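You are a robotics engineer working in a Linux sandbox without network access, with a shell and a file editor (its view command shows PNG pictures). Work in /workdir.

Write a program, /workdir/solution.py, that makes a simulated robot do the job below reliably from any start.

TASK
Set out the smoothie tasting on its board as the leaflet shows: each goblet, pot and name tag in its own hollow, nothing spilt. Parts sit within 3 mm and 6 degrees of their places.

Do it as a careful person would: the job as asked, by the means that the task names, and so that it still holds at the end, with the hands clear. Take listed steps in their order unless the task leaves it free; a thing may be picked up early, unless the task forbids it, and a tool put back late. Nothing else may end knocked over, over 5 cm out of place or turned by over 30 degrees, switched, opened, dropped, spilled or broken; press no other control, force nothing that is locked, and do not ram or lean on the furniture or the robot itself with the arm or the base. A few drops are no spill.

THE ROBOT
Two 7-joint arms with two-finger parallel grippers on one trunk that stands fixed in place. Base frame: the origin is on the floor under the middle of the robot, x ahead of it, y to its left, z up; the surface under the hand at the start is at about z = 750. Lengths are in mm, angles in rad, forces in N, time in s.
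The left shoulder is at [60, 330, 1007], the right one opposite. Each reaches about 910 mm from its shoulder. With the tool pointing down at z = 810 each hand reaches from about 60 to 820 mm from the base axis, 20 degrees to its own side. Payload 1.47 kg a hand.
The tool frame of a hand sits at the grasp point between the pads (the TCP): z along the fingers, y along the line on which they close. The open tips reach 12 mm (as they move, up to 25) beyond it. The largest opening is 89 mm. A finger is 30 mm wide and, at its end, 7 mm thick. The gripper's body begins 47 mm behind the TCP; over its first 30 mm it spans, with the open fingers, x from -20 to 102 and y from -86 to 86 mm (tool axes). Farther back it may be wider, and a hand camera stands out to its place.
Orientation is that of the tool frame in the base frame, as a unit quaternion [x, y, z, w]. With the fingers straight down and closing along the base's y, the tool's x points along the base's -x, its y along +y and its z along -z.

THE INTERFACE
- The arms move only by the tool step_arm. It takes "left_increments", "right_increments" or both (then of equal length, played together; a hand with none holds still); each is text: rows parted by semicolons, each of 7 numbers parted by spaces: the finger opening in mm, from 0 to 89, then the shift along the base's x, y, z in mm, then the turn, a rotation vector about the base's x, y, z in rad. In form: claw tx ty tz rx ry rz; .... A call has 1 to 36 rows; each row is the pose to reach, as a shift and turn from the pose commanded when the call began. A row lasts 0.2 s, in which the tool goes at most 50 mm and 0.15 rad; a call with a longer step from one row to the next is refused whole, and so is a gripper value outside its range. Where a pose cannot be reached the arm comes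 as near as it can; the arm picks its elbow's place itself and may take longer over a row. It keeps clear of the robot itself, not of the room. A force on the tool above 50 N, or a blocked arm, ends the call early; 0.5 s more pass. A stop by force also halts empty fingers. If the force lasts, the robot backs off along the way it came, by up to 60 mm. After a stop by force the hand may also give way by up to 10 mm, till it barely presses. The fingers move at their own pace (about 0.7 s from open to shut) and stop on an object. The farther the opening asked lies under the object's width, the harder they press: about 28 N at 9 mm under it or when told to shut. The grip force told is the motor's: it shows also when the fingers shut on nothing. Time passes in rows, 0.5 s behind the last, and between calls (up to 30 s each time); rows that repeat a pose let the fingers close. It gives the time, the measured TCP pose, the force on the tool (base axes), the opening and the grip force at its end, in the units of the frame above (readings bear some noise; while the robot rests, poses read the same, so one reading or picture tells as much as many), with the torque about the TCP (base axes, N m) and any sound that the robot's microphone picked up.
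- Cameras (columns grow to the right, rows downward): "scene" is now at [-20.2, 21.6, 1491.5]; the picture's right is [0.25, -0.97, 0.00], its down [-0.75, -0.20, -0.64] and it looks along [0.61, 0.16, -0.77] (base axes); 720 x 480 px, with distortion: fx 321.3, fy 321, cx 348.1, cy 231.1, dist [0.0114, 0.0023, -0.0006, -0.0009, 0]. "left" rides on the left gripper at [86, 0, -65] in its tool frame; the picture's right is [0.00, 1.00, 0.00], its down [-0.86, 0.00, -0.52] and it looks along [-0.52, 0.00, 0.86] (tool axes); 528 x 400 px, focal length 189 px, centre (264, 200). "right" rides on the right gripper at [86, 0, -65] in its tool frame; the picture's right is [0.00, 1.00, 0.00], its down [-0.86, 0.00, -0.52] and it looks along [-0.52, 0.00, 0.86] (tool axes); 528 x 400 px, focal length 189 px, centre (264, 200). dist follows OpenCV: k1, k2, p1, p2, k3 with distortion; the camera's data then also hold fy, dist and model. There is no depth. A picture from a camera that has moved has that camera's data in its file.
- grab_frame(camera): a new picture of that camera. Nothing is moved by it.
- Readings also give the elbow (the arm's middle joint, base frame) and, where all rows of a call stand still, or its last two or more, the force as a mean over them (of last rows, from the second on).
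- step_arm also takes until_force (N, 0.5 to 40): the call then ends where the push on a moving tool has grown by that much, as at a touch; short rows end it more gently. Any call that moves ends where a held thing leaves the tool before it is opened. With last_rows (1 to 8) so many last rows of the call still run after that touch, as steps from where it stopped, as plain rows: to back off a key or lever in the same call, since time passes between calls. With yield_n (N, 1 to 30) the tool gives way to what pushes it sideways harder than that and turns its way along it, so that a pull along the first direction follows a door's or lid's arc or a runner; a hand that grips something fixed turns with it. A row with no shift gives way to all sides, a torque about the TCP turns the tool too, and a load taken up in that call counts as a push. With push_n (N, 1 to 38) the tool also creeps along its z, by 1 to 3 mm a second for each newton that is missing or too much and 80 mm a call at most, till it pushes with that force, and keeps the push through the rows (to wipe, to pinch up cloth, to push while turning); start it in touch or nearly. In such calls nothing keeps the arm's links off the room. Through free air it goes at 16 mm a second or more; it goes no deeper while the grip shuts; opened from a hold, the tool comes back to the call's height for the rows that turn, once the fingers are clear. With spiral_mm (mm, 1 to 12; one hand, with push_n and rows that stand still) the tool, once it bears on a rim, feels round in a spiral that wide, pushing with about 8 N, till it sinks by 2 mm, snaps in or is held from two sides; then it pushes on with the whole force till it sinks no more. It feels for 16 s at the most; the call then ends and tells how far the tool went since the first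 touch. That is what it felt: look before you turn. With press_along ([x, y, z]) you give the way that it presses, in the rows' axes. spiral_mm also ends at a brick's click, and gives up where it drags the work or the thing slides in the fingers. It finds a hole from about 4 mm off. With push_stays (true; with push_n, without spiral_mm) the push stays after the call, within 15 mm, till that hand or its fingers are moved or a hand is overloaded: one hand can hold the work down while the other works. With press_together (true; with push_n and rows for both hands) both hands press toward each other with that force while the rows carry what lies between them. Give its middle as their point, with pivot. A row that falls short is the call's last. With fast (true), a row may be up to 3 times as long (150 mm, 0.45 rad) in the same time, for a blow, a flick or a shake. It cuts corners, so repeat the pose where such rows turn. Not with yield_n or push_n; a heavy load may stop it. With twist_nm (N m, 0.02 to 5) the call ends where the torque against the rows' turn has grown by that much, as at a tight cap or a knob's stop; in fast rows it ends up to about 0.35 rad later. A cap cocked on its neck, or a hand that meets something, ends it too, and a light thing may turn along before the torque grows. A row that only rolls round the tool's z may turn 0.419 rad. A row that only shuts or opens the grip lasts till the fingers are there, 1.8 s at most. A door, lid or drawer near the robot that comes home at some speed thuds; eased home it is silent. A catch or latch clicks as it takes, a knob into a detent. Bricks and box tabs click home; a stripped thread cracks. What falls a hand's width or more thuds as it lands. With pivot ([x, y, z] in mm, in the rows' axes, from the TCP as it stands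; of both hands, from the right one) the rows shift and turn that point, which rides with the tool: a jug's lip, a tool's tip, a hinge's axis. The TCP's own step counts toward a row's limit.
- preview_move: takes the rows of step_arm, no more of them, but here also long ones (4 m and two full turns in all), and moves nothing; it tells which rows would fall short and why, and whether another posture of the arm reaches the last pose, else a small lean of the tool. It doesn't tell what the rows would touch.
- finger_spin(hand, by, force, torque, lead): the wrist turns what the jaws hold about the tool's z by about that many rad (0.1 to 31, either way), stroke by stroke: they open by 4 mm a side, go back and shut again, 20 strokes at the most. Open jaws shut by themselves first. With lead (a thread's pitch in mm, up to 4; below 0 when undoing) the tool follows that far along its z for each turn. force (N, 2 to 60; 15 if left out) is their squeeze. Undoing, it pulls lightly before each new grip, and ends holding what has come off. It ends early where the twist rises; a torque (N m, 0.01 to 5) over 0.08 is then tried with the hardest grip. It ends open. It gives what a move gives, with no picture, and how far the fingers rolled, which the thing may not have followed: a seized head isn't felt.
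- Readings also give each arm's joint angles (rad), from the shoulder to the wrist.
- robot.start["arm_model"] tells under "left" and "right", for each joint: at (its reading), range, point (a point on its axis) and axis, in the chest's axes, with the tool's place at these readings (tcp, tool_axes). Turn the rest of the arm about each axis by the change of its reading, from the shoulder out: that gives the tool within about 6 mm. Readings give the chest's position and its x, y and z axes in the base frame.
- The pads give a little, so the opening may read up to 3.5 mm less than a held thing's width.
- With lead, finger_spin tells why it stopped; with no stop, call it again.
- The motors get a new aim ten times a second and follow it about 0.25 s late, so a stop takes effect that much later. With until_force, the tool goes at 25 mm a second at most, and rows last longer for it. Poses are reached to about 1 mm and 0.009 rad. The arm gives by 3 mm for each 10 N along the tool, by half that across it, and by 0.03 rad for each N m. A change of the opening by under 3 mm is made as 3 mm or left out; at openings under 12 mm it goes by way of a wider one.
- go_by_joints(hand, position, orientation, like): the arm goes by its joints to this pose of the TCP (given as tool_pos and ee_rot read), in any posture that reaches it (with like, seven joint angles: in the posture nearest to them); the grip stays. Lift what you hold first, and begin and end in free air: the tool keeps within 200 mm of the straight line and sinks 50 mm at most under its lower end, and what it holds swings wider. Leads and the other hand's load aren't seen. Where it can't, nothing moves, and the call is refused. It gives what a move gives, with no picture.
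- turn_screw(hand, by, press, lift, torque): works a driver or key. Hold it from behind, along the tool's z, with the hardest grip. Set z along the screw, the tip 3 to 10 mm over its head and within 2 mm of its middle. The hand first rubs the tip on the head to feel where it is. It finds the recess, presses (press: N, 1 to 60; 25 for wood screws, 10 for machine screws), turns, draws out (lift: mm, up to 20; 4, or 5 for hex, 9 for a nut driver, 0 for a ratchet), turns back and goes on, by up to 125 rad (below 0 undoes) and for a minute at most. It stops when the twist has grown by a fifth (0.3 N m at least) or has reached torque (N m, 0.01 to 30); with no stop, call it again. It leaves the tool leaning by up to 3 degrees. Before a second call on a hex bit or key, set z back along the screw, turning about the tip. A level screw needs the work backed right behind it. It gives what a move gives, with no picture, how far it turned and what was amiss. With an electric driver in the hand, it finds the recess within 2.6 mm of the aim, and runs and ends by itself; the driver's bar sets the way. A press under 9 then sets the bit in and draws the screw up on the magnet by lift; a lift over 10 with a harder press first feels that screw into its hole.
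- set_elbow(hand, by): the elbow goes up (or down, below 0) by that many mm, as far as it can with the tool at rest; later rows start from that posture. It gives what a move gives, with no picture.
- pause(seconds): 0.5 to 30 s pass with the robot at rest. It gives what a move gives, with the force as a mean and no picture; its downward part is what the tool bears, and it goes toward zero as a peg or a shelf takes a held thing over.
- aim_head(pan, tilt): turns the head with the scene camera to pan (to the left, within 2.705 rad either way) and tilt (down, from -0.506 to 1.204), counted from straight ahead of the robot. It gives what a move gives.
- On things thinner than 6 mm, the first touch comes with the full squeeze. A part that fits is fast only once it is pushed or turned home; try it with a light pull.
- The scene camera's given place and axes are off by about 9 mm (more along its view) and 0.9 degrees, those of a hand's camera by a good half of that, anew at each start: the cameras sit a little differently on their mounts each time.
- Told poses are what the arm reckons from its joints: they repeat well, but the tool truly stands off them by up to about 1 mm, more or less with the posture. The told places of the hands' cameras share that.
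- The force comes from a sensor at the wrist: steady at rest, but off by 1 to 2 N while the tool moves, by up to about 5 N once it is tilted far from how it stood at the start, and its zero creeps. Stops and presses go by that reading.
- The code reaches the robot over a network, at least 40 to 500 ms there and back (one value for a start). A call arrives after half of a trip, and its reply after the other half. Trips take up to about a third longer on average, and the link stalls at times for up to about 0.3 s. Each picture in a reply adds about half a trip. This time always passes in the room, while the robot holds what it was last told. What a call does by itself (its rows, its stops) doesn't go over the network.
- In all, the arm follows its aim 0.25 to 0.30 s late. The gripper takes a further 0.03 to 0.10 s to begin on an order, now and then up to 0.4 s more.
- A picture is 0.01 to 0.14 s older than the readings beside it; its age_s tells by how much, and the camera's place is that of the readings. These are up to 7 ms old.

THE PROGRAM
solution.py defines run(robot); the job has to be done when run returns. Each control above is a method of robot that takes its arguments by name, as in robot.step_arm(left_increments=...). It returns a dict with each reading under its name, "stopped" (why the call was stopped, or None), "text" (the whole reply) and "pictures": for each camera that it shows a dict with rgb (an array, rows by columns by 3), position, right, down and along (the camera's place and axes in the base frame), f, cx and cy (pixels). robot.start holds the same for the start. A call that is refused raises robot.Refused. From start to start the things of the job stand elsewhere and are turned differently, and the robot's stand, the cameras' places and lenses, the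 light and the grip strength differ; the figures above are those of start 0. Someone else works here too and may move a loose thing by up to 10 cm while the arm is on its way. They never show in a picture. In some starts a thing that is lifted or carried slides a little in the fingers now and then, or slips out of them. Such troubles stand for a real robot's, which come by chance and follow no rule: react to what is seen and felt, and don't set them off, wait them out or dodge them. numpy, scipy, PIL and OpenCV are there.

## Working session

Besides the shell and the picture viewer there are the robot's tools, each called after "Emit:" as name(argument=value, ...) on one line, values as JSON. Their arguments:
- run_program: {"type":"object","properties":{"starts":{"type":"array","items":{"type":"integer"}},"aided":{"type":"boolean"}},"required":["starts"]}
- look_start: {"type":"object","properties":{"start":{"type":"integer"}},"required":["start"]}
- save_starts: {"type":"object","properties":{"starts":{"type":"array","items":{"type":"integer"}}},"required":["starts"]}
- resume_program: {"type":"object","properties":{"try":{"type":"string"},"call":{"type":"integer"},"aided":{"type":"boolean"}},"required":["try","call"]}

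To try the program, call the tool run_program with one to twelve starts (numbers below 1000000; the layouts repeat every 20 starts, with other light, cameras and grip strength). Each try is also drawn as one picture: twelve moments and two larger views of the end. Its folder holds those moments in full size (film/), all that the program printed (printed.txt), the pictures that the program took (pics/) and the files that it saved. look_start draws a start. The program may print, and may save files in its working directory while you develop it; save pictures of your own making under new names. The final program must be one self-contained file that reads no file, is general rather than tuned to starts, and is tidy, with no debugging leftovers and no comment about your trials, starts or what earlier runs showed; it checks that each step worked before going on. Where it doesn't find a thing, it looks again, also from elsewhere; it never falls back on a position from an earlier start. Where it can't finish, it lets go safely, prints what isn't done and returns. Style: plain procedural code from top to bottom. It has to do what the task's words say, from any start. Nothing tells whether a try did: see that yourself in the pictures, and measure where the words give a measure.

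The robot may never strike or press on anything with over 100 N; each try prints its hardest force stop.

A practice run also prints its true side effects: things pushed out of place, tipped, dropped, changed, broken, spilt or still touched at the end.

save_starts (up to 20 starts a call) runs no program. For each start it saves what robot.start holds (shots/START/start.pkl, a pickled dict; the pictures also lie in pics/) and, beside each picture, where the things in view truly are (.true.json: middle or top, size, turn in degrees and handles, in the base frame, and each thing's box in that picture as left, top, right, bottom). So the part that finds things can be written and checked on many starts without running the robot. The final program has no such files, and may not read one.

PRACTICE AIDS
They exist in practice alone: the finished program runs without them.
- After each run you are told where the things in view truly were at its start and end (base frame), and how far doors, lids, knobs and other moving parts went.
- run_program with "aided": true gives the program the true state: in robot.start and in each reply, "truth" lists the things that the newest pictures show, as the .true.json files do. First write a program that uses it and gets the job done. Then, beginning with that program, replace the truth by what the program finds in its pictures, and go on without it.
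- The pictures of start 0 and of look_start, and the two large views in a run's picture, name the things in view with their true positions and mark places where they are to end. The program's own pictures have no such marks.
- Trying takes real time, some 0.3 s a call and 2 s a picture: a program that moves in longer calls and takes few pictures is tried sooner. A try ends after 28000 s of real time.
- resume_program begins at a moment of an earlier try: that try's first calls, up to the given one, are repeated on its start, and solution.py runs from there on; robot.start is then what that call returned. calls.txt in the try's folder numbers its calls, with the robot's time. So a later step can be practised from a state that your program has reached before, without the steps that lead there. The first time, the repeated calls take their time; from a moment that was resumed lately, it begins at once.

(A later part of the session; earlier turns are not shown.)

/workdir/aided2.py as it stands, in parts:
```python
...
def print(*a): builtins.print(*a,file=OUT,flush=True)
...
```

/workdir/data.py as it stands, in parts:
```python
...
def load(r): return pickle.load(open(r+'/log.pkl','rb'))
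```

View /workdir/pics/b.png

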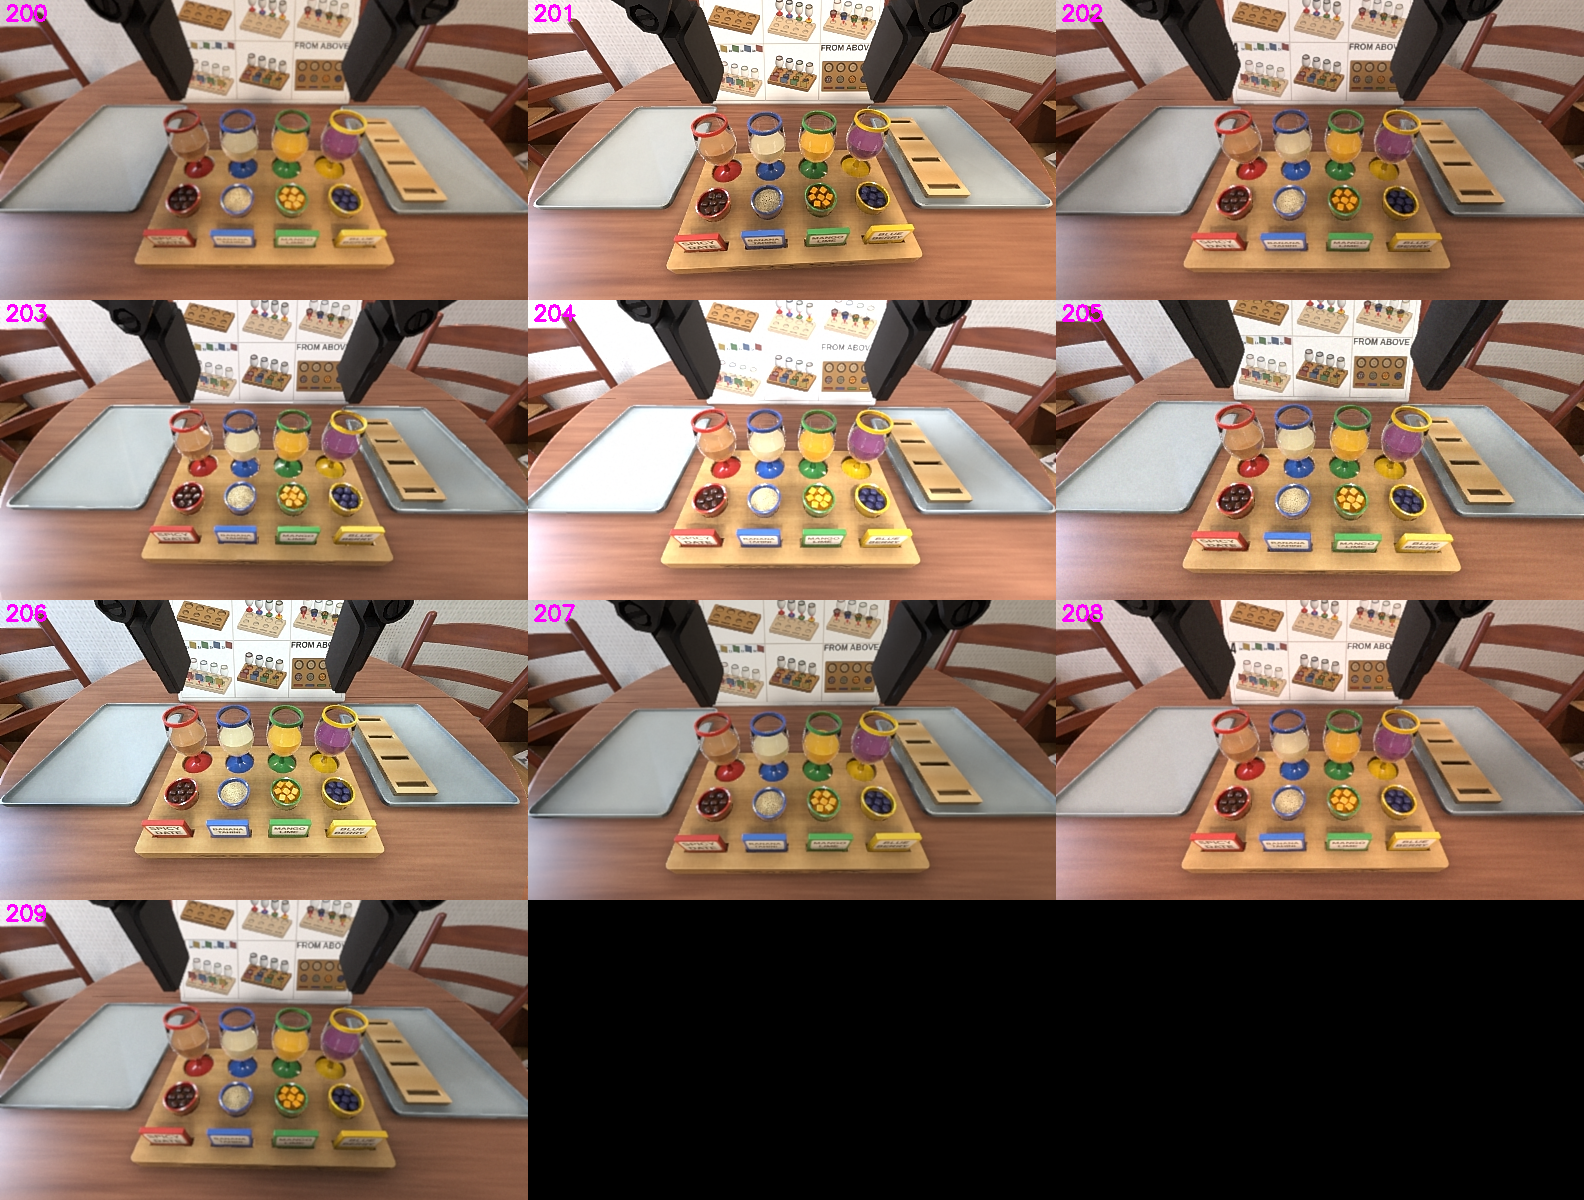

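Emit:
run_program(starts=[210,211,212,213,214,215,216,217,218,219])

```text
start 210: the program ran to its end; ended at 388 s after 291 calls; force stops 0; side effects: none; picture: runs/020_start210/film.png
truly, at the start (base frame, mm): tasting board middle [446.0, 69.0, 761.0], turned -90.0 degrees; red-stemmed goblet middle [614.0, 394.0, 806.0], turned -90.0 degrees; date pot middle [524.0, -259.0, 769.0], turned -90.0 degrees; date name tag middle [620.0, -166.0, 776.0], turned -90.0 degrees; blue-stemmed goblet middle [499.0, 304.0, 806.0], turned -90.0 degrees; sesame pot middle [652.0, -259.0, 769.0], turned -90.0 degrees; sesame name tag middle [458.0, -166.0, 776.0], turned -90.0 degrees; green-stemmed goblet middle [614.0, 304.0, 806.0], turned -90.0 degrees; mango pot middle [460.0, -259.0, 769.0], turned -90.0 degrees; mango name tag middle [566.0, -166.0, 776.0], turned -90.0 degrees; yellow-stemmed goblet middle [499.0, 394.0, 806.0], turned -90.0 degrees; berry pot middle [588.0, -259.0, 769.0], turned -90.0 degrees; berry name tag middle [512.0, -166.0, 776.0], turned -90.0 degrees; garnish tray middle [556.0, -211.0, 757.0], turned -90.0 degrees; goblet tray middle [556.0, 349.0, 756.0], turned -90.0 degrees
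truly, at the end (base frame, mm): tasting board middle [446.0, 69.0, 761.0], turned -90.0 degrees; red-stemmed goblet middle [496.0, 174.0, 815.0], turned -90.0 degrees; date pot middle [430.0, 174.0, 778.0], turned -90.0 degrees; date name tag middle [382.0, 174.0, 785.0], turned -90.0 degrees; blue-stemmed goblet middle [495.0, 104.0, 815.0], turned -90.0 degrees; sesame pot middle [430.0, 104.0, 778.0], turned -89.0 degrees; sesame name tag middle [382.0, 104.0, 785.0], turned -90.0 degrees; green-stemmed goblet middle [496.0, 34.0, 815.0], turned -90.0 degrees; mango pot middle [430.0, 34.0, 778.0], turned -91.0 degrees; mango name tag middle [381.0, 34.0, 785.0], turned -90.0 degrees; yellow-stemmed goblet middle [496.0, -37.0, 815.0], turned -90.0 degrees; berry pot middle [431.0, -35.0, 778.0], turned -90.0 degrees; berry name tag middle [382.0, -36.0, 785.0], turned -90.0 degrees; goblet tray middle [556.0, 349.0, 756.0], turned -90.0 degrees; garnish tray middle [556.0, -211.0, 757.0], turned -90.0 degrees
The tasting is set out.

start 211: the program ran to its end; ended at 404 s after 311 calls; force stops 0; side effects: none; picture: runs/020_start211/film.png
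truly, at the start (base frame, mm): tasting board middle [446.0, 169.0, 761.0], turned -90.0 degrees; red-stemmed goblet middle [614.0, 494.0, 806.0], turned -90.0 degrees; date pot middle [524.0, -159.0, 769.0], turned -90.0 degrees; date name tag middle [620.0, -66.0, 776.0], turned -90.0 degrees; blue-stemmed goblet middle [499.0, 404.0, 806.0], turned -90.0 degrees; sesame pot middle [652.0, -159.0, 769.0], turned -90.0 degrees; sesame name tag middle [458.0, -66.0, 776.0], turned -90.0 degrees; green-stemmed goblet middle [614.0, 404.0, 806.0], turned -90.0 degrees; mango pot middle [460.0, -159.0, 769.0], turned -90.0 degrees; mango name tag middle [566.0, -66.0, 776.0], turned -90.0 degrees; yellow-stemmed goblet middle [499.0, 494.0, 806.0], turned -90.0 degrees; berry pot middle [588.0, -159.0, 769.0], turned -90.0 degrees; berry name tag middle [512.0, -66.0, 776.0], turned -90.0 degrees; goblet tray middle [556.0, 449.0, 756.0], turned -90.0 degrees; garnish tray middle [556.0, -111.0, 757.0], turned -90.0 degrees; smoothie tasting leaflet middle [806.0, 169.0, 883.0], turned -90.0 degrees
truly, at the end (base frame, mm): tasting board middle [446.0, 169.0, 761.0], turned -90.0 degrees; red-stemmed goblet middle [496.0, 274.0, 815.0], turned -90.0 degrees; date pot middle [431.0, 274.0, 778.0], turned -90.0 degrees; date name tag middle [381.0, 274.0, 785.0], turned -90.0 degrees; blue-stemmed goblet middle [496.0, 204.0, 815.0], turned -90.0 degrees; sesame pot middle [430.0, 203.0, 778.0], turned -88.0 degrees; sesame name tag middle [381.0, 204.0, 785.0], turned -90.0 degrees; green-stemmed goblet middle [496.0, 134.0, 815.0], turned -87.0 degrees; mango pot middle [431.0, 134.0, 778.0], turned -90.0 degrees; mango name tag middle [382.0, 134.0, 785.0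], turned -91.0 degrees; yellow-stemmed goblet middle [496.0, 64.0, 815.0], turned -90.0 degrees; berry pot middle [430.0, 65.0, 778.0], turned -89.0 degrees; berry name tag middle [383.0, 64.0, 785.0], turned -90.0 degrees; goblet tray middle [556.0, 449.0, 756.0], turned -90.0 degrees
The tasting is set out.

start 212: the program ran to its end; ended at 478 s after 301 calls; force stops 0; side effects: none; picture: runs/020_start212/film.png
truly, at the start (base frame, mm): tasting board middle [389.0, 18.0, 761.0], turned -88.0 degrees; red-stemmed goblet middle [564.0, 344.0, 806.0], turned -90.0 degrees; date pot middle [474.0, -309.0, 769.0], turned -90.0 degrees; date name tag middle [570.0, -216.0, 776.0], turned -90.0 degrees; blue-stemmed goblet middle [449.0, 254.0, 806.0], turned -90.0 degrees; sesame pot middle [602.0, -309.0, 769.0], turned -90.0 degrees; sesame name tag middle [408.0, -216.0, 776.0], turned -90.0 degrees; green-stemmed goblet middle [564.0, 254.0, 806.0], turned -90.0 degrees; mango pot middle [410.0, -309.0, 769.0], turned -90.0 degrees; mango name tag middle [516.0, -216.0, 776.0], turned -90.0 degrees; yellow-stemmed goblet middle [449.0, 344.0, 806.0], turned -90.0 degrees; berry pot middle [538.0, -309.0, 769.0], turned -90.0 degrees; berry name tag middle [462.0, -216.0, 776.0], turned -90.0 degrees; smoothie tasting leaflet middle [756.0, 19.0, 883.0], turned -90.0 degrees; garnish tray middle [506.0, -261.0, 757.0], turned -90.0 degrees; goblet tray middle [506.0, 299.0, 756.0], turned -90.0 degrees
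truly, at the end (base frame, mm): tasting board middle [389.0, 18.0, 761.0], turned -88.0 degrees; red-stemmed goblet middle [434.0, 125.0, 815.0], turned -88.0 degrees; date pot middle [368.0, 122.0, 778.0], turned -87.0 degrees; date name tag middle [320.0, 120.0, 785.0], turned -88.0 degrees; blue-stemmed goblet middle [437.0, 55.0, 815.0], turned -87.0 degrees; sesame pot middle [370.0, 52.0, 778.0], turned -87.0 degrees; sesame name tag middle [323.0, 50.0, 785.0], turned -88.0 degrees; green-stemmed goblet middle [440.0, -15.0, 815.0], turned -87.0 degrees; mango pot middle [374.0, -17.0, 778.0], turned -87.0 degrees; mango name tag middle [326.0, -20.0, 785.0], turned -88.0 degrees; yellow-stemmed goblet middle [443.0, -84.0, 815.0], turned -87.0 degrees; berry pot middle [377.0, -88.0, 778.0], turned -88.0 degrees; berry name tag middle [329.0, -90.0, 785.0], turned -88.0 degrees; goblet tray middle [506.0, 299.0, 756.0], turned -90.0 degrees; garnish tray middle [506.0, -261.0, 757.0], turned -90.0 degrees
The tasting is set out.

start 213: the program ran to its end; ended at 388 s after 311 calls; force stops 0; side effects: none; picture: runs/020_start213/film.png
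truly, at the start (base frame, mm): tasting board middle [396.0, 19.0, 761.0], turned -90.0 degrees; red-stemmed goblet middle [564.0, 344.0, 806.0], turned -90.0 degrees; date pot middle [474.0, -309.0, 769.0], turned -90.0 degrees; date name tag middle [570.0, -216.0, 776.0], turned -90.0 degrees; blue-stemmed goblet middle [449.0, 254.0, 806.0], turned -90.0 degrees; sesame pot middle [602.0, -309.0, 769.0], turned -90.0 degrees; sesame name tag middle [408.0, -216.0, 776.0], turned -90.0 degrees; green-stemmed goblet middle [564.0, 254.0, 806.0], turned -90.0 degrees; mango pot middle [410.0, -309.0, 769.0], turned -90.0 degrees; mango name tag middle [516.0, -216.0, 776.0], turned -90.0 degrees; yellow-stemmed goblet middle [449.0, 344.0, 806.0], turned -90.0 degrees; berry pot middle [538.0, -309.0, 769.0], turned -90.0 degrees; berry name tag middle [462.0, -216.0, 776.0], turned -90.0 degrees; garnish tray middle [506.0, -261.0, 757.0], turned -90.0 degrees; smoothie tasting leaflet middle [756.0, 19.0, 883.0], turned -90.0 degrees; goblet tray middle [506.0, 299.0, 756.0], turned -90.0 degrees
truly, at the end (base frame, mm): tasting board middle [396.0, 19.0, 761.0], turned -90.0 degrees; red-stemmed goblet middle [445.0, 123.0, 815.0], turned -87.0 degrees; date pot middle [381.0, 123.0, 778.0], turned -91.0 degrees; date name tag middle [333.0, 123.0, 785.0], turned -90.0 degrees; blue-stemmed goblet middle [446.0, 54.0, 815.0], turned -89.0 degrees; sesame pot middle [380.0, 54.0, 778.0], turned -90.0 degrees; sesame name tag middle [331.0, 54.0, 785.0], turned -90.0 degrees; green-stemmed goblet middle [446.0, -17.0, 815.0], turned -90.0 degrees; mango pot middle [380.0, -16.0, 778.0], turned -90.0 degrees; mango name tag middle [332.0, -16.0, 785.0],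 turned -91.0 degrees; yellow-stemmed goblet middle [446.0, -86.0, 815.0], turned -90.0 degrees; berry pot middle [379.0, -86.0, 778.0], turned -90.0 degrees; berry name tag middle [333.0, -85.0, 785.0], turned -90.0 degrees; goblet tray middle [506.0, 299.0, 756.0], turned -90.0 degrees; garnish tray middle [506.0, -261.0, 757.0], turned -90.0 degrees
The tasting is set out.

start 214: the program ran to its end; ended at 421 s after 299 calls; force stops 0; side effects: none; picture: runs/020_start214/film.png
truly, at the start (base frame, mm): tasting board middle [539.0, 114.0, 761.0], turned -89.0 degrees; red-stemmed goblet middle [714.0, 444.0, 806.0], turned -90.0 degrees; date pot middle [624.0, -209.0, 769.0], turned -90.0 degrees; date name tag middle [720.0, -116.0, 776.0], turned -90.0 degrees; blue-stemmed goblet middle [599.0, 354.0, 806.0], turned -90.0 degrees; sesame pot middle [752.0, -209.0, 769.0], turned -90.0 degrees; sesame name tag middle [558.0, -116.0, 776.0], turned -90.0 degrees; green-stemmed goblet middle [714.0, 354.0, 806.0], turned -90.0 degrees; mango pot middle [560.0, -209.0, 769.0], turned -90.0 degrees; mango name tag middle [666.0, -116.0, 776.0], turned -90.0 degrees; yellow-stemmed goblet middle [599.0, 444.0, 806.0], turned -90.0 degrees; berry pot middle [688.0, -209.0, 769.0], turned -90.0 degrees; berry name tag middle [612.0, -116.0, 776.0], turned -90.0 degrees; garnish tray middle [656.0, -161.0, 757.0], turned -90.0 degrees; goblet tray middle [656.0, 399.0, 756.0], turned -90.0 degrees
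truly, at the end (base frame, mm): tasting board middle [539.0, 114.0, 761.0], turned -89.0 degrees; red-stemmed goblet middle [586.0, 220.0, 815.0], turned -88.0 degrees; date pot middle [521.0, 219.0, 778.0], turned -71.0 degrees; date name tag middle [472.0, 218.0, 785.0], turned -89.0 degrees; blue-stemmed goblet middle [589.0, 151.0, 815.0], turned -84.0 degrees; sesame pot middle [522.0, 148.0, 778.0], turned -86.0 degrees; sesame name tag middle [474.0, 148.0, 785.0], turned -88.0 degrees; green-stemmed goblet middle [591.0, 80.0, 815.0], turned -88.0 degrees; mango pot middle [525.0, 78.0, 778.0], turned -88.0 degrees; mango name tag middle [477.0, 77.0, 785.0], turned -89.0 degrees; yellow-stemmed goblet middle [592.0, 10.0, 815.0], turned -88.0 degrees; berry pot middle [527.0, 9.0, 778.0], turned -88.0 degrees; berry name tag middle [478.0, 8.0, 785.0], turned -88.0 degrees; goblet tray middle [656.0, 399.0, 756.0], turned -90.0 degrees
The tasting is set out.

start 215: the program ran to its end; ended at 382 s after 293 calls; force stops 0; side effects: none; picture: runs/020_start215/film.png
truly, at the start (base frame, mm): tasting board middle [384.0, 167.0, 761.0], turned -89.0 degrees; red-stemmed goblet middle [564.0, 494.0, 806.0], turned -90.0 degrees; date pot middle [474.0, -159.0, 769.0], turned -90.0 degrees; date name tag middle [570.0, -66.0, 776.0], turned -90.0 degrees; blue-stemmed goblet middle [449.0, 404.0, 806.0], turned -90.0 degrees; sesame pot middle [602.0, -159.0, 769.0], turned -90.0 degrees; sesame name tag middle [408.0, -66.0, 776.0], turned -90.0 degrees; green-stemmed goblet middle [564.0, 404.0, 806.0], turned -90.0 degrees; mango pot middle [410.0, -159.0, 769.0], turned -90.0 degrees; mango name tag middle [516.0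, -66.0, 776.0], turned -90.0 degrees; yellow-stemmed goblet middle [449.0, 494.0, 806.0], turned -90.0 degrees; berry pot middle [538.0, -159.0, 769.0], turned -90.0 degrees; berry name tag middle [462.0, -66.0, 776.0], turned -90.0 degrees; garnish tray middle [506.0, -111.0, 757.0], turned -90.0 degrees; smoothie tasting leaflet middle [756.0, 169.0, 883.0], turned -90.0 degrees; goblet tray middle [506.0, 449.0, 756.0], turned -90.0 degrees
truly, at the end (base frame, mm): tasting board middle [384.0, 167.0, 761.0], turned -89.0 degrees; red-stemmed goblet middle [433.0, 272.0, 815.0], turned -90.0 degrees; date pot middle [367.0, 272.0, 778.0], turned -90.0 degrees; date name tag middle [318.0, 271.0, 785.0], turned -89.0 degrees; blue-stemmed goblet middle [433.0, 202.0, 815.0], turned -90.0 degrees; sesame pot middle [367.0, 201.0, 778.0], turned -89.0 degrees; sesame name tag middle [319.0, 202.0, 785.0], turned -89.0 degrees; green-stemmed goblet middle [434.0, 132.0, 815.0], turned -90.0 degrees; mango pot middle [368.0, 131.0, 778.0], turned -89.0 degrees; mango name tag middle [320.0, 131.0, 785.0], turned -89.0 degrees; yellow-stemmed goblet middle [435.0, 63.0, 815.0], turned -88.0 degrees; berry pot middle [368.0, 62.0, 778.0], turned -89.0 degrees; berry name tag middle [321.0, 62.0, 785.0], turned -90.0 degrees; goblet tray middle [506.0, 449.0, 756.0], turned -90.0 degrees
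The tasting is set out.

start 216: the program ran to its end; ended at 402 s after 290 calls; force stops 0; side effects: none; picture: runs/020_start216/film.png
truly, at the start (base frame, mm): tasting board middle [546.0, 219.0, 761.0], turned -90.0 degrees; red-stemmed goblet middle [714.0, 544.0, 806.0], turned -90.0 degrees; date pot middle [624.0, -109.0, 769.0], turned -90.0 degrees; date name tag middle [720.0, -16.0, 776.0], turned -90.0 degrees; blue-stemmed goblet middle [599.0, 454.0, 806.0], turned -90.0 degrees; sesame pot middle [752.0, -109.0, 769.0], turned -90.0 degrees; sesame name tag middle [558.0, -16.0, 776.0], turned -90.0 degrees; green-stemmed goblet middle [714.0, 454.0, 806.0], turned -90.0 degrees; mango pot middle [560.0, -109.0, 769.0], turned -90.0 degrees; mango name tag middle [666.0, -16.0, 776.0], turned -90.0 degrees; yellow-stemmed goblet middle [599.0, 544.0, 806.0], turned -90.0 degrees; berry pot middle [688.0, -109.0, 769.0], turned -90.0 degrees; berry name tag middle [612.0, -16.0, 776.0], turned -90.0 degrees; garnish tray middle [656.0, -61.0, 757.0], turned -90.0 degrees
truly, at the end (base frame, mm): tasting board middle [546.0, 219.0, 761.0], turned -90.0 degrees; red-stemmed goblet middle [597.0, 324.0, 815.0], turned -90.0 degrees; date pot middle [530.0, 324.0, 778.0], turned -90.0 degrees; date name tag middle [482.0, 324.0, 785.0], turned -90.0 degrees; blue-stemmed goblet middle [596.0, 255.0, 815.0], turned -90.0 degrees; sesame pot middle [529.0, 254.0, 778.0], turned -90.0 degrees; sesame name tag middle [482.0, 254.0, 785.0], turned -90.0 degrees; green-stemmed goblet middle [596.0, 184.0, 815.0], turned -90.0 degrees; mango pot middle [530.0, 183.0, 778.0], turned -89.0 degrees; mango name tag middle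 [482.0, 183.0, 785.0], turned -90.0 degrees; yellow-stemmed goblet middle [596.0, 113.0, 815.0], turned -89.0 degrees; berry pot middle [530.0, 114.0, 778.0], turned -89.0 degrees; berry name tag middle [483.0, 114.0, 785.0], turned -90.0 degrees; goblet tray middle [656.0, 499.0, 756.0], turned -90.0 degrees
The tasting is set out.

start 217: the program ran to its end; ended at 838 s after 659 calls; force stops 0; side effects: spilled 45 ml or g; something was spilt; picture: runs/020_start217/film.png
truly, at the start (base frame, mm): tasting board middle [496.0, 69.0, 761.0], turned -90.0 degrees; red-stemmed goblet middle [664.0, 394.0, 806.0], turned -90.0 degrees; date pot middle [574.0, -259.0, 769.0], turned -90.0 degrees; date name tag middle [670.0, -166.0, 776.0], turned -90.0 degrees; blue-stemmed goblet middle [549.0, 304.0, 806.0], turned -90.0 degrees; sesame pot middle [702.0, -259.0, 769.0], turned -90.0 degrees; sesame name tag middle [508.0, -166.0, 776.0], turned -90.0 degrees; green-stemmed goblet middle [664.0, 304.0, 806.0], turned -90.0 degrees; mango pot middle [510.0, -259.0, 769.0], turned -90.0 degrees; mango name tag middle [616.0, -166.0, 776.0], turned -90.0 degrees; yellow-stemmed goblet middle [549.0, 394.0, 806.0], turned -90.0 degrees; berry pot middle [638.0, -259.0, 769.0], turned -90.0 degrees; berry name tag middle [562.0, -166.0, 776.0], turned -90.0 degrees; garnish tray middle [606.0, -211.0, 757.0], turned -90.0 degrees; goblet tray middle [606.0, 349.0, 756.0], turned -90.0 degrees; smoothie tasting leaflet middle [856.0, 69.0, 883.0], turned -90.0 degrees
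truly, at the end (base frame, mm): tasting board middle [496.0, 69.0, 761.0], turned -90.0 degrees; red-stemmed goblet middle [547.0, 174.0, 815.0], turned -89.0 degrees; date pot middle [480.0, 173.0, 778.0], turned -86.0 degrees; date name tag middle [431.0, 174.0, 785.0], turned -90.0 degrees; blue-stemmed goblet middle [545.0, 103.0, 815.0], turned -88.0 degrees; sesame pot middle [479.0, 104.0, 778.0], turned -89.0 degrees; sesame name tag middle [431.0, 104.0, 785.0], turned -91.0 degrees; green-stemmed goblet middle [601.0, -6.0, 778.0], turned -134.0 degrees; mango pot middle [480.0, 34.0, 778.0], turned -89.0 degrees; mango name tag middle [616.0, -167.0, 776.0], turned -90.0 degrees; yellow-stemmed goblet middle [576.0, -91.0, 786.0], turned -149.0 degrees; berry pot middle [480.0, -36.0, 778.0], turned -90.0 degrees; berry name tag middle [432.0, -36.0, 785.0], turned -90.0 degrees; goblet tray middle [606.0, 349.0, 756.0], turned -90.0 degrees
Not done: the green goblet, the yellow goblet, the green tag.

start 218: the program ran to its end; ended at 435 s after 295 calls; force stops 0; side effects: none; picture: runs/020_start218/film.png
truly, at the start (base frame, mm): tasting board middle [430.0, 120.0, 761.0], turned -92.0 degrees; red-stemmed goblet middle [614.0, 444.0, 806.0], turned -90.0 degrees; date pot middle [524.0, -209.0, 769.0], turned -90.0 degrees; date name tag middle [620.0, -116.0, 776.0], turned -90.0 degrees; blue-stemmed goblet middle [499.0, 354.0, 806.0], turned -90.0 degrees; sesame pot middle [652.0, -209.0, 769.0], turned -90.0 degrees; sesame name tag middle [458.0, -116.0, 776.0], turned -90.0 degrees; green-stemmed goblet middle [614.0, 354.0, 806.0], turned -90.0 degrees; mango pot middle [460.0, -209.0, 769.0], turned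 -90.0 degrees; mango name tag middle [566.0, -116.0, 776.0], turned -90.0 degrees; yellow-stemmed goblet middle [499.0, 444.0, 806.0], turned -90.0 degrees; berry pot middle [588.0, -209.0, 769.0], turned -90.0 degrees; berry name tag middle [512.0, -116.0, 776.0], turned -90.0 degrees; garnish tray middle [556.0, -161.0, 757.0], turned -90.0 degrees; goblet tray middle [556.0, 399.0, 756.0], turned -90.0 degrees; smoothie tasting leaflet middle [806.0, 119.0, 883.0], turned -90.0 degrees
truly, at the end (base frame, mm): tasting board middle [430.0, 120.0, 761.0], turned -92.0 degrees; red-stemmed goblet middle [483.0, 224.0, 815.0], turned -91.0 degrees; date pot middle [416.0, 226.0, 778.0], turned -91.0 degrees; date name tag middle [368.0, 227.0, 785.0], turned -92.0 degrees; blue-stemmed goblet middle [481.0, 154.0, 815.0], turned -92.0 degrees; sesame pot middle [415.0, 155.0, 778.0], turned -91.0 degrees; sesame name tag middle [366.0, 157.0, 785.0], turned -92.0 degrees; green-stemmed goblet middle [478.0, 84.0, 815.0], turned -91.0 degrees; mango pot middle [414.0, 85.0, 778.0], turned -91.0 degrees; mango name tag middle [365.0, 87.0, 785.0], turned -92.0 degrees; yellow-stemmed goblet middle [477.0, 13.0, 815.0], turned -92.0 degrees; berry pot middle [412.0, 16.0, 778.0], turned -91.0 degrees; berry name tag middle [364.0, 18.0, 785.0], turned -91.0 degrees; goblet tray middle [556.0, 399.0, 756.0], turned -90.0 degrees
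The tasting is set out.

start 219: the program ran to its end; ended at 455 s after 307 calls; force stops 0; side effects: none; picture: runs/020_start219/film.png
truly, at the start (base frame, mm): tasting board middle [446.0, 69.0, 761.0], turned -90.0 degrees; red-stemmed goblet middle [614.0, 394.0, 806.0], turned -90.0 degrees; date pot middle [524.0, -259.0, 769.0], turned -90.0 degrees; date name tag middle [620.0, -166.0, 776.0], turned -90.0 degrees; blue-stemmed goblet middle [499.0, 304.0, 806.0], turned -90.0 degrees; sesame pot middle [652.0, -259.0, 769.0], turned -90.0 degrees; sesame name tag middle [458.0, -166.0, 776.0], turned -90.0 degrees; green-stemmed goblet middle [614.0, 304.0, 806.0], turned -90.0 degrees; mango pot middle [460.0, -259.0, 769.0], turned -90.0 degrees; mango name tag middle [566.0, -166.0, 776.0], turned -90.0 degrees; yellow-stemmed goblet middle [499.0, 394.0, 806.0], turned -90.0 degrees; berry pot middle [588.0, -259.0, 769.0], turned -90.0 degrees; berry name tag middle [512.0, -166.0, 776.0], turned -90.0 degrees; goblet tray middle [556.0, 349.0, 756.0], turned -90.0 degrees; garnish tray middle [556.0, -211.0, 757.0], turned -90.0 degrees; smoothie tasting leaflet middle [806.0, 69.0, 883.0], turned -90.0 degrees
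truly, at the end (base frame, mm): tasting board middle [446.0, 69.0, 761.0], turned -90.0 degrees; red-stemmed goblet middle [496.0, 174.0, 815.0], turned -89.0 degrees; date pot middle [430.0, 175.0, 778.0], turned -90.0 degrees; date name tag middle [382.0, 174.0, 785.0], turned -90.0 degrees; blue-stemmed goblet middle [497.0, 105.0, 815.0], turned -90.0 degrees; sesame pot middle [429.0, 104.0, 778.0], turned -89.0 degrees; sesame name tag middle [381.0, 104.0, 785.0], turned -90.0 degrees; green-stemmed goblet middle [496.0, 34.0, 815.0], turned -90.0 degrees; mango pot middle [430.0, 34.0, 778.0], turned -90.0 degrees; mango name tag middle [382.0, 35.0, 785.0], turned -90.0 degrees; yellow-stemmed goblet middle [496.0, -36.0, 815.0], turned -90.0 degrees; berry pot middle [430.0, -35.0, 778.0], turned -90.0 degrees; berry name tag middle [382.0, -35.0, 785.0], turned -90.0 degrees; goblet tray middle [556.0, 349.0, 756.0], turned -90.0 degrees; garnish tray middle [556.0, -211.0, 757.0], turned -90.0 degrees
The tasting is set out.
```

View /workdir/runs/020_start217/film.png

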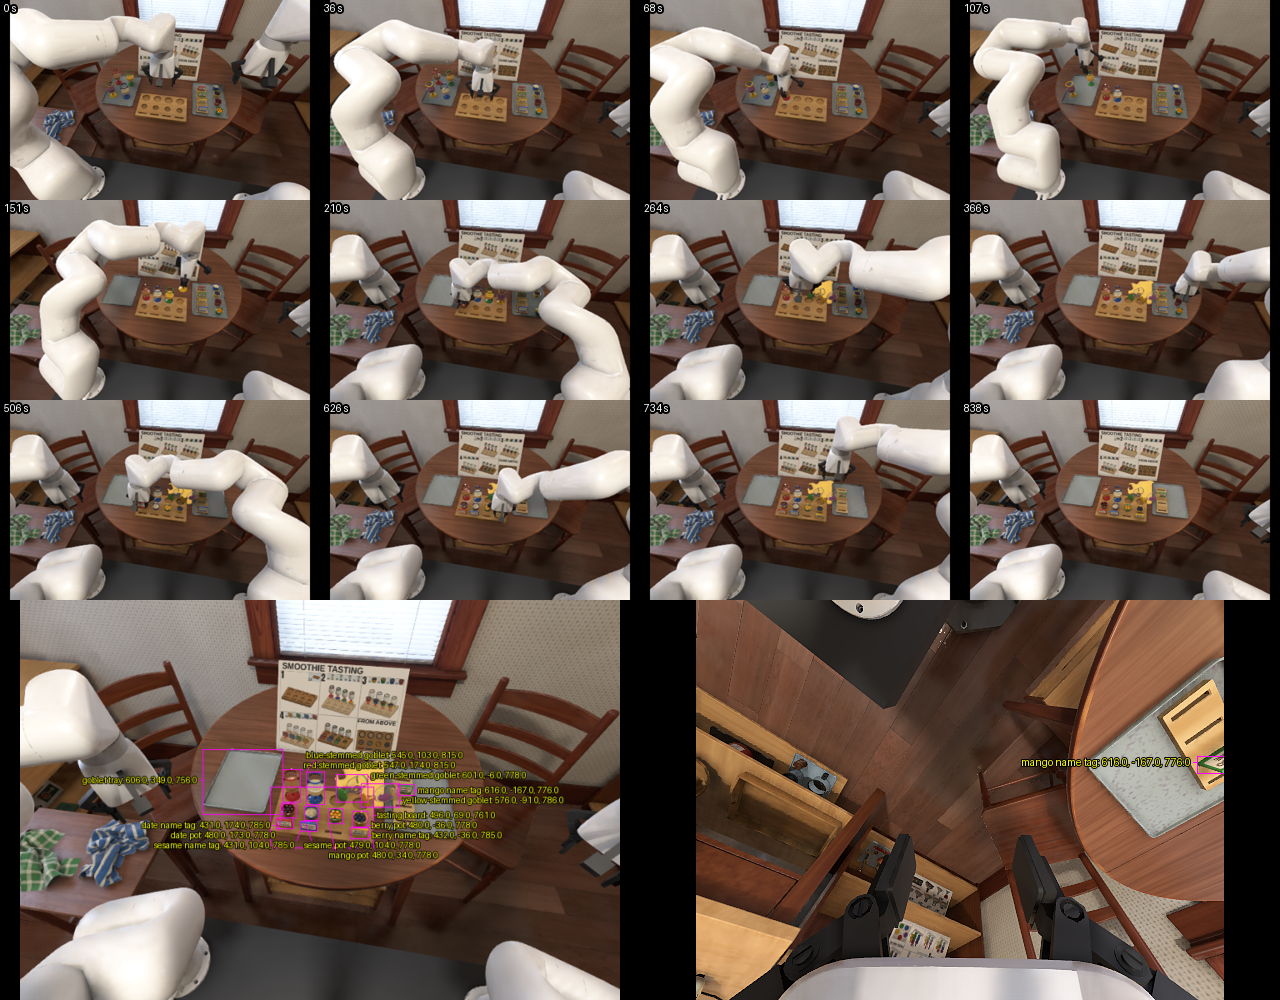

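```bash
cd /workdir; cp core.py core_v4.py; awk '{printf "%s:%s%s ", $1, $2, substr($4,1,2)} END {print ""}' runs/020_start217/calls.txt | cut -c1-5200; ls runs/020_start217/pics/*.png | xargs -n1 basename | sed 's/.png//; s/_right/r/; s/_left/l/' | tr '\n' ' ' | cut -c1-1500; cat $(ls runs/020_start217/pics/*.json | sed -n 30p)
```

```text
1:2.5go 2:5.4go 3:5.6gr 4:9.0go 5:10.1st 6:10.2gr 7:14.8st 8:15.0gr 9:16.7st 10:16.9gr 11:19.7st 12:21.1go 13:21.3gr 14:26.2go 15:29.7go 16:30.9st 17:31.1gr 18:35.6st 19:35.8gr 20:37.5st 21:37.7gr 22:41.2st 23:42.6go 24:42.8gr 25:45.5go 26:45.7gr 27:47.4st 28:47.5gr 29:48.7st 30:48.9gr 31:52.6st 32:52.8gr 33:54.7st 34:57.8st 35:60.5st 36:60.6gr 37:62.9st 38:63.1gr 39:66.5st 40:66.6gr 41:68.1st 42:69.5st 43:69.7gr 44:71.0st 45:72.1go 46:73.6st 47:73.7gr 48:75.5st 49:75.7gr 50:76.8st 51:77.0gr 52:81.0st 53:81.1gr 54:82.8st 55:85.8st 56:88.9st 57:89.0gr 58:91.2st 59:91.4gr 60:94.6st 61:94.8gr 62:96.2st 63:97.7st 64:97.9gr 65:99.1st 66:101.2go 67:102.7st 68:102.8gr 69:104.5st 70:104.7gr 71:106.6st 72:106.8gr 73:110.6st 74:110.7gr 75:112.3st 76:115.4st 77:118.5st 78:118.7gr 79:120.9st 80:121.1gr 81:122.3st 82:122.5gr 83:123.8st 84:123.9gr 85:127.2st 86:127.3gr 87:128.8st 88:130.4st 89:130.6gr 90:131.8st 91:133.4go 92:134.9st 93:135.0gr 94:136.7st 95:136.8gr 96:138.0st 97:138.2gr 98:142.2st 99:142.3gr 100:143.9st 101:147.0st 102:151.3st 103:151.5gr 104:153.7st 105:153.9gr 106:155.2st 107:155.3gr 108:158.6st 109:158.7gr 110:160.2st 111:161.6st 112:161.8gr 113:163.1st 114:165.8go 115:168.4go 116:168.6gr 117:172.0st 118:172.2gr 119:173.5st 120:173.7gr 121:176.0st 122:176.2gr 123:177.7st 124:179.8st 125:184.9st 126:185.1gr 127:186.7st 128:186.8gr 129:188.1st 130:188.2gr 131:189.5st 132:189.6gr 133:192.6st 134:193.7st 135:193.8gr 136:195.1st 137:195.2gr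 138:196.5st 139:196.7gr 140:197.9st 141:198.1gr 142:201.0st 143:202.2st 144:202.4gr 145:203.6st 146:203.8gr 147:206.4st 148:208.2st 149:208.4gr 150:209.7st 151:209.8gr 152:213.3st 153:214.6st 154:214.7gr 155:216.0st 156:216.1gr 157:217.4st 158:217.5gr 159:218.8st 160:218.9gr 161:221.8st 162:222.9st 163:223.1gr 164:224.4st 165:224.6gr 166:226.0st 167:226.2gr 168:227.6st 169:227.7gr 170:230.6st 171:231.7st 172:231.8gr 173:233.1st 174:233.2gr 175:236.0st 176:237.1st 177:237.2gr 178:238.5st 179:238.7gr 180:241.0st 181:242.1st 182:243.2st 183:244.7st 184:249.7st 185:250.8st 186:252.1st 187:256.0st 188:257.2st 189:258.3st 190:260.2st 191:262.2go 192:263.7st 193:263.8gr 194:266.5go 195:266.7gr 196:270.1st 197:270.2gr 198:271.4st 199:271.6gr 200:273.9st 201:274.1gr 202:275.6st 203:277.7st 204:282.8st 205:282.9gr 206:284.6st 207:284.8gr 208:287.9st 209:289.0st 210:289.1gr 211:290.4st 212:290.5gr 213:293.5st 214:294.6st 215:294.8gr 216:296.0st 217:296.2gr 218:299.2st 219:300.3st 220:300.4gr 221:301.7st 222:301.8gr 223:303.1st 224:303.2gr 225:304.6st 226:304.9gr 227:306.1st 228:306.3gr 229:307.5st 230:307.7gr 231:310.9st 232:312.2st 233:312.3gr 234:313.6st 235:313.7gr 236:316.8st 237:317.8st 238:318.0gr 239:319.2st 240:319.4gr 241:320.6st 242:320.8gr 243:322.0st 244:322.2gr 245:325.1st 246:326.2st 247:326.4gr 248:327.6st 249:327.7gr 250:330.4st 251:331.5st 252:331.6gr 253:332.9st 254:333.1gr 255:334.3st 256:334.5gr 257:335.7st 258:335.9gr 259:337.1st 260:337.3gr 261:339.7st 262:340.8st 263:341.8st 264:343.5st 265:347.8st 266:348.8st 267:350.1st 268:353.8st 269:355.1st 270:356.2st 271:358.1st 272:360.1go 273:361.6st 274:361.7gr 275:363.6go 276:363.8gr 277:366.5st 278:366.6gr 279:367.8st 280:367.9gr 281:370.3st 282:370.5gr 283:372.1st 284:374.1st 285:379.2st 286:379.4gr 287:380.8st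 288:381.0gr 289:382.2st 290:382.4gr 291:383.6st 292:383.8gr 293:386.8st 294:388.0st 295:388.1gr 296:389.4st 297:389.5gr 298:392.7st 299:392.8gr 300:394.3st 301:395.3st 302:395.5gr 303:397.5st 304:399.3go 305:400.8st 306:400.9gr 307:403.4st 308:403.6gr 309:404.8st 310:405.0gr 311:407.4st 312:407.6gr 313:409.6st 314:411.8st 315:417.2st 316:417.4gr 317:418.8st 318:418.9gr 319:422.2st 320:422.4gr 321:423.8st 322:424.9st 323:425.0gr 324:426.9st 325:428.6go 326:430.1st 327:430.3gr 328:432.8st 329:432.9gr 330:434.1st 331:434.3gr 332:436.6st 333:436.8gr 334:438.9st 335:440.9st 336:444.2st 337:444.4gr 338:446.2st 339:446.3gr 340:447.6st 341:447.8gr 342:450.9st 343:451.1gr 344:452.5st 345:453.6st 346:453.8gr 347:455.7st 348:458.1go 349:460.3st 350:460.5gr 351:462.8st 352:463.0gr 353:464.2st 354:464.3gr 355:466.7st 356:466.9gr 357:468.4st 358:470.5st 359:474.4st 360:474.6gr 361:476.0st 362:476.1gr 363:477.3st 364:477.5gr 365:480.7st 366:480.9gr 367:482.3st 368:483.3st 369:483.5gr 370:485.3st 371:487.5go 372:489.8st 373:489.9gr 374:492.3st 375:492.4gr 376:493.6st 377:493.8gr 378:496.6st 379:496.7gr 380:498.6st 381:500.7st 382:506.2st 383:506.4gr 384:507.7st 385:507.9gr 386:509.1st 387:509.2gr 388:512.6st 389:512.7gr 390:514.1st 391:515.4st 392:515.5gr 393:517.4st 394:520.0go 395:522.2st 396:522.4gr 397:524.6st 398:524.8gr 399:526.0st 400:526.1gr 401:528.9st 402:529.1gr 403:530.7st 404:532.7st 405:536.2st 406:536.4gr 407:537.8st 408:537.9gr 409:539.1st 410:539.2gr 411:542.5st 412:542.7gr 413:544.1st 414:545.4st 415:545.5gr 416:547.4st 417:549.1go 418:550.6st 419:550.7gr 420:552.9st 421:553.1gr 422:554.3st 423:554.4gr 424:556.3st 425:558.2st 426:559.2go 427:560.5st 428:560.6gr 429:563.0st 430:563.1gr 431:564.3st 432:564.5gr 433:566.3st 434:568.2st 435:569.4go 436:570.7st 437:570.8gr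 438:573.0st 439:573.2gr 440:574.4st 441:574.5gr 442:576.4st 443:578.3st 444:579.4go 445:580.8st 446:581.0gr 447:583.2st 448:583.3gr 4
000l 000r 000_scene 004_scene 007r 010r 012r 016r 021l 024l 026l 030l 032l 035l 037l 040l 045l 048l 050l 054l 059l 061l 063l 066l 071l 073l 076l 079l 084l 086l 089l 091l 097l 099l 101l 103l 106l 109l 114l 116l 118l 121l 126l 128l 130l 132l 136l 140r 143r 145r 147r 152r 154r 157r 159r 162r 164r 166r 168r 172r 174r 177r 180r 183r 185r 187r 189r 193r 195r 197r 199r 202r 204r 208r 210r 226r 228r 230r 232r 234r 239r 241r 244r 246r 250r 252r 255r 257r 259r 261r 263r 265r 269r 271r 274r 276r 278r 280r 283r 286r 289r 291r 293r 295r 297r 312r 314r 317r 319r 321r 325r 327r 329r 331r 335r 337r 339r 342r 346r 348r 350r 353r 357r 359r 361r 364r 369r 371r 373r 375r 379r 381r 383r 385r 389r 393r 395r 397r 399r 403r 405r 407r 410r 413r 417r 419r 421r 423r 428r 430r 432r 434r 437r 441r 443r 445r 447r 452r 454r 456r 458r 461r 465r 467r 469r 474r 476r 478r 484r 486r 488r 493r 495r 497r 502r 504r 507r 512r 514r 516r 521r 523r 525r 527r 531r 534r 536r 539r 543r 545r 547r 552r 554r 556r 561r 564r 566r 571r 573r 575r 580r 582r 584r 589r 591r 593r 599r 601r 603r 605r 609l 611l 613l 615l 617l 619l 622r 624r 627r 629r 631r 633r 635r 638l 640l 642l 644l 646l 648l 651r 653r 656r 658r 660r 662r 664r 669r 671r 673r 678r 680r 682r 687r 689r 691r 697r 699r 701r 706r 708r 710r 
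{"position": [651.8, 218.0, 969.1], "right": [-0.9915, 0.1304, 0.0028], "down": [0.1131, 0.8489, 0.5163], "along": [0.0649, 0.5122, -0.8564], "f": 188.8, "cx": 264.0, "cy": 200.0, "age_s": 0.028}
```

```bash
cd /workdir; cat > mm.py <<'E'
import sys,cv2,numpy as np,glob,json
d=sys.argv[1]; ims=[]
for n in sys.argv[2].split(','):
    f=glob.glob(f'runs/{d}/pics/{int(n):03d}_*.png')[0]; im=cv2.imread(f)[::-1,::-1].copy(); cv2.putText(im,n,(5,20),0,.7,(255,0,255),2); ims.append(im)
    j=json.load(open(f[:-3]+'json')); print(n,j['position'],j['along'])
while len(ims)%3: ims.append(0*ims[0])
cv2.imwrite('pics/b.png',np.vstack([np.hstack(ims[i:i+3]) for i in range(0,len(ims),3)]))
E
python3 mm.py 020_start217 140,145,147,152,154,159,162,174,193,208,210,226
```

```text
140 [457.3, -245.1, 1014.7] [0.5112, -0.0692, -0.8567]
145 [487.6, -247.9, 893.3] [0.511, -0.069, -0.8568]
147 [486.9, -249.3, 854.5] [0.5141, -0.0656, -0.8552]
152 [393.1, 184.7, 923.3] [0.5149, -0.0656, -0.8548]
154 [393.7, 185.6, 884.9] [0.5125, -0.0677, -0.856]
159 [388.1, 185.3, 886.8] [0.5318, -0.0648, -0.8444]
162 [388.5, 186.0, 888.8] [0.5315, -0.0646, -0.8446]
174 [386.1, 186.0, 884.8] [0.5361, -0.07, -0.8412]
193 [387.0, 184.4, 887.9] [0.5334, -0.072, -0.8428]
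208 [385.0, 185.8, 888.1] [0.5366, -0.0686, -0.841]
210 [396.2, 185.5, 883.8] [0.5105, -0.0731, -0.8568]
226 [354.8, 68.9, 1012.3] [0.7192, -0.0017, -0.6948]
```

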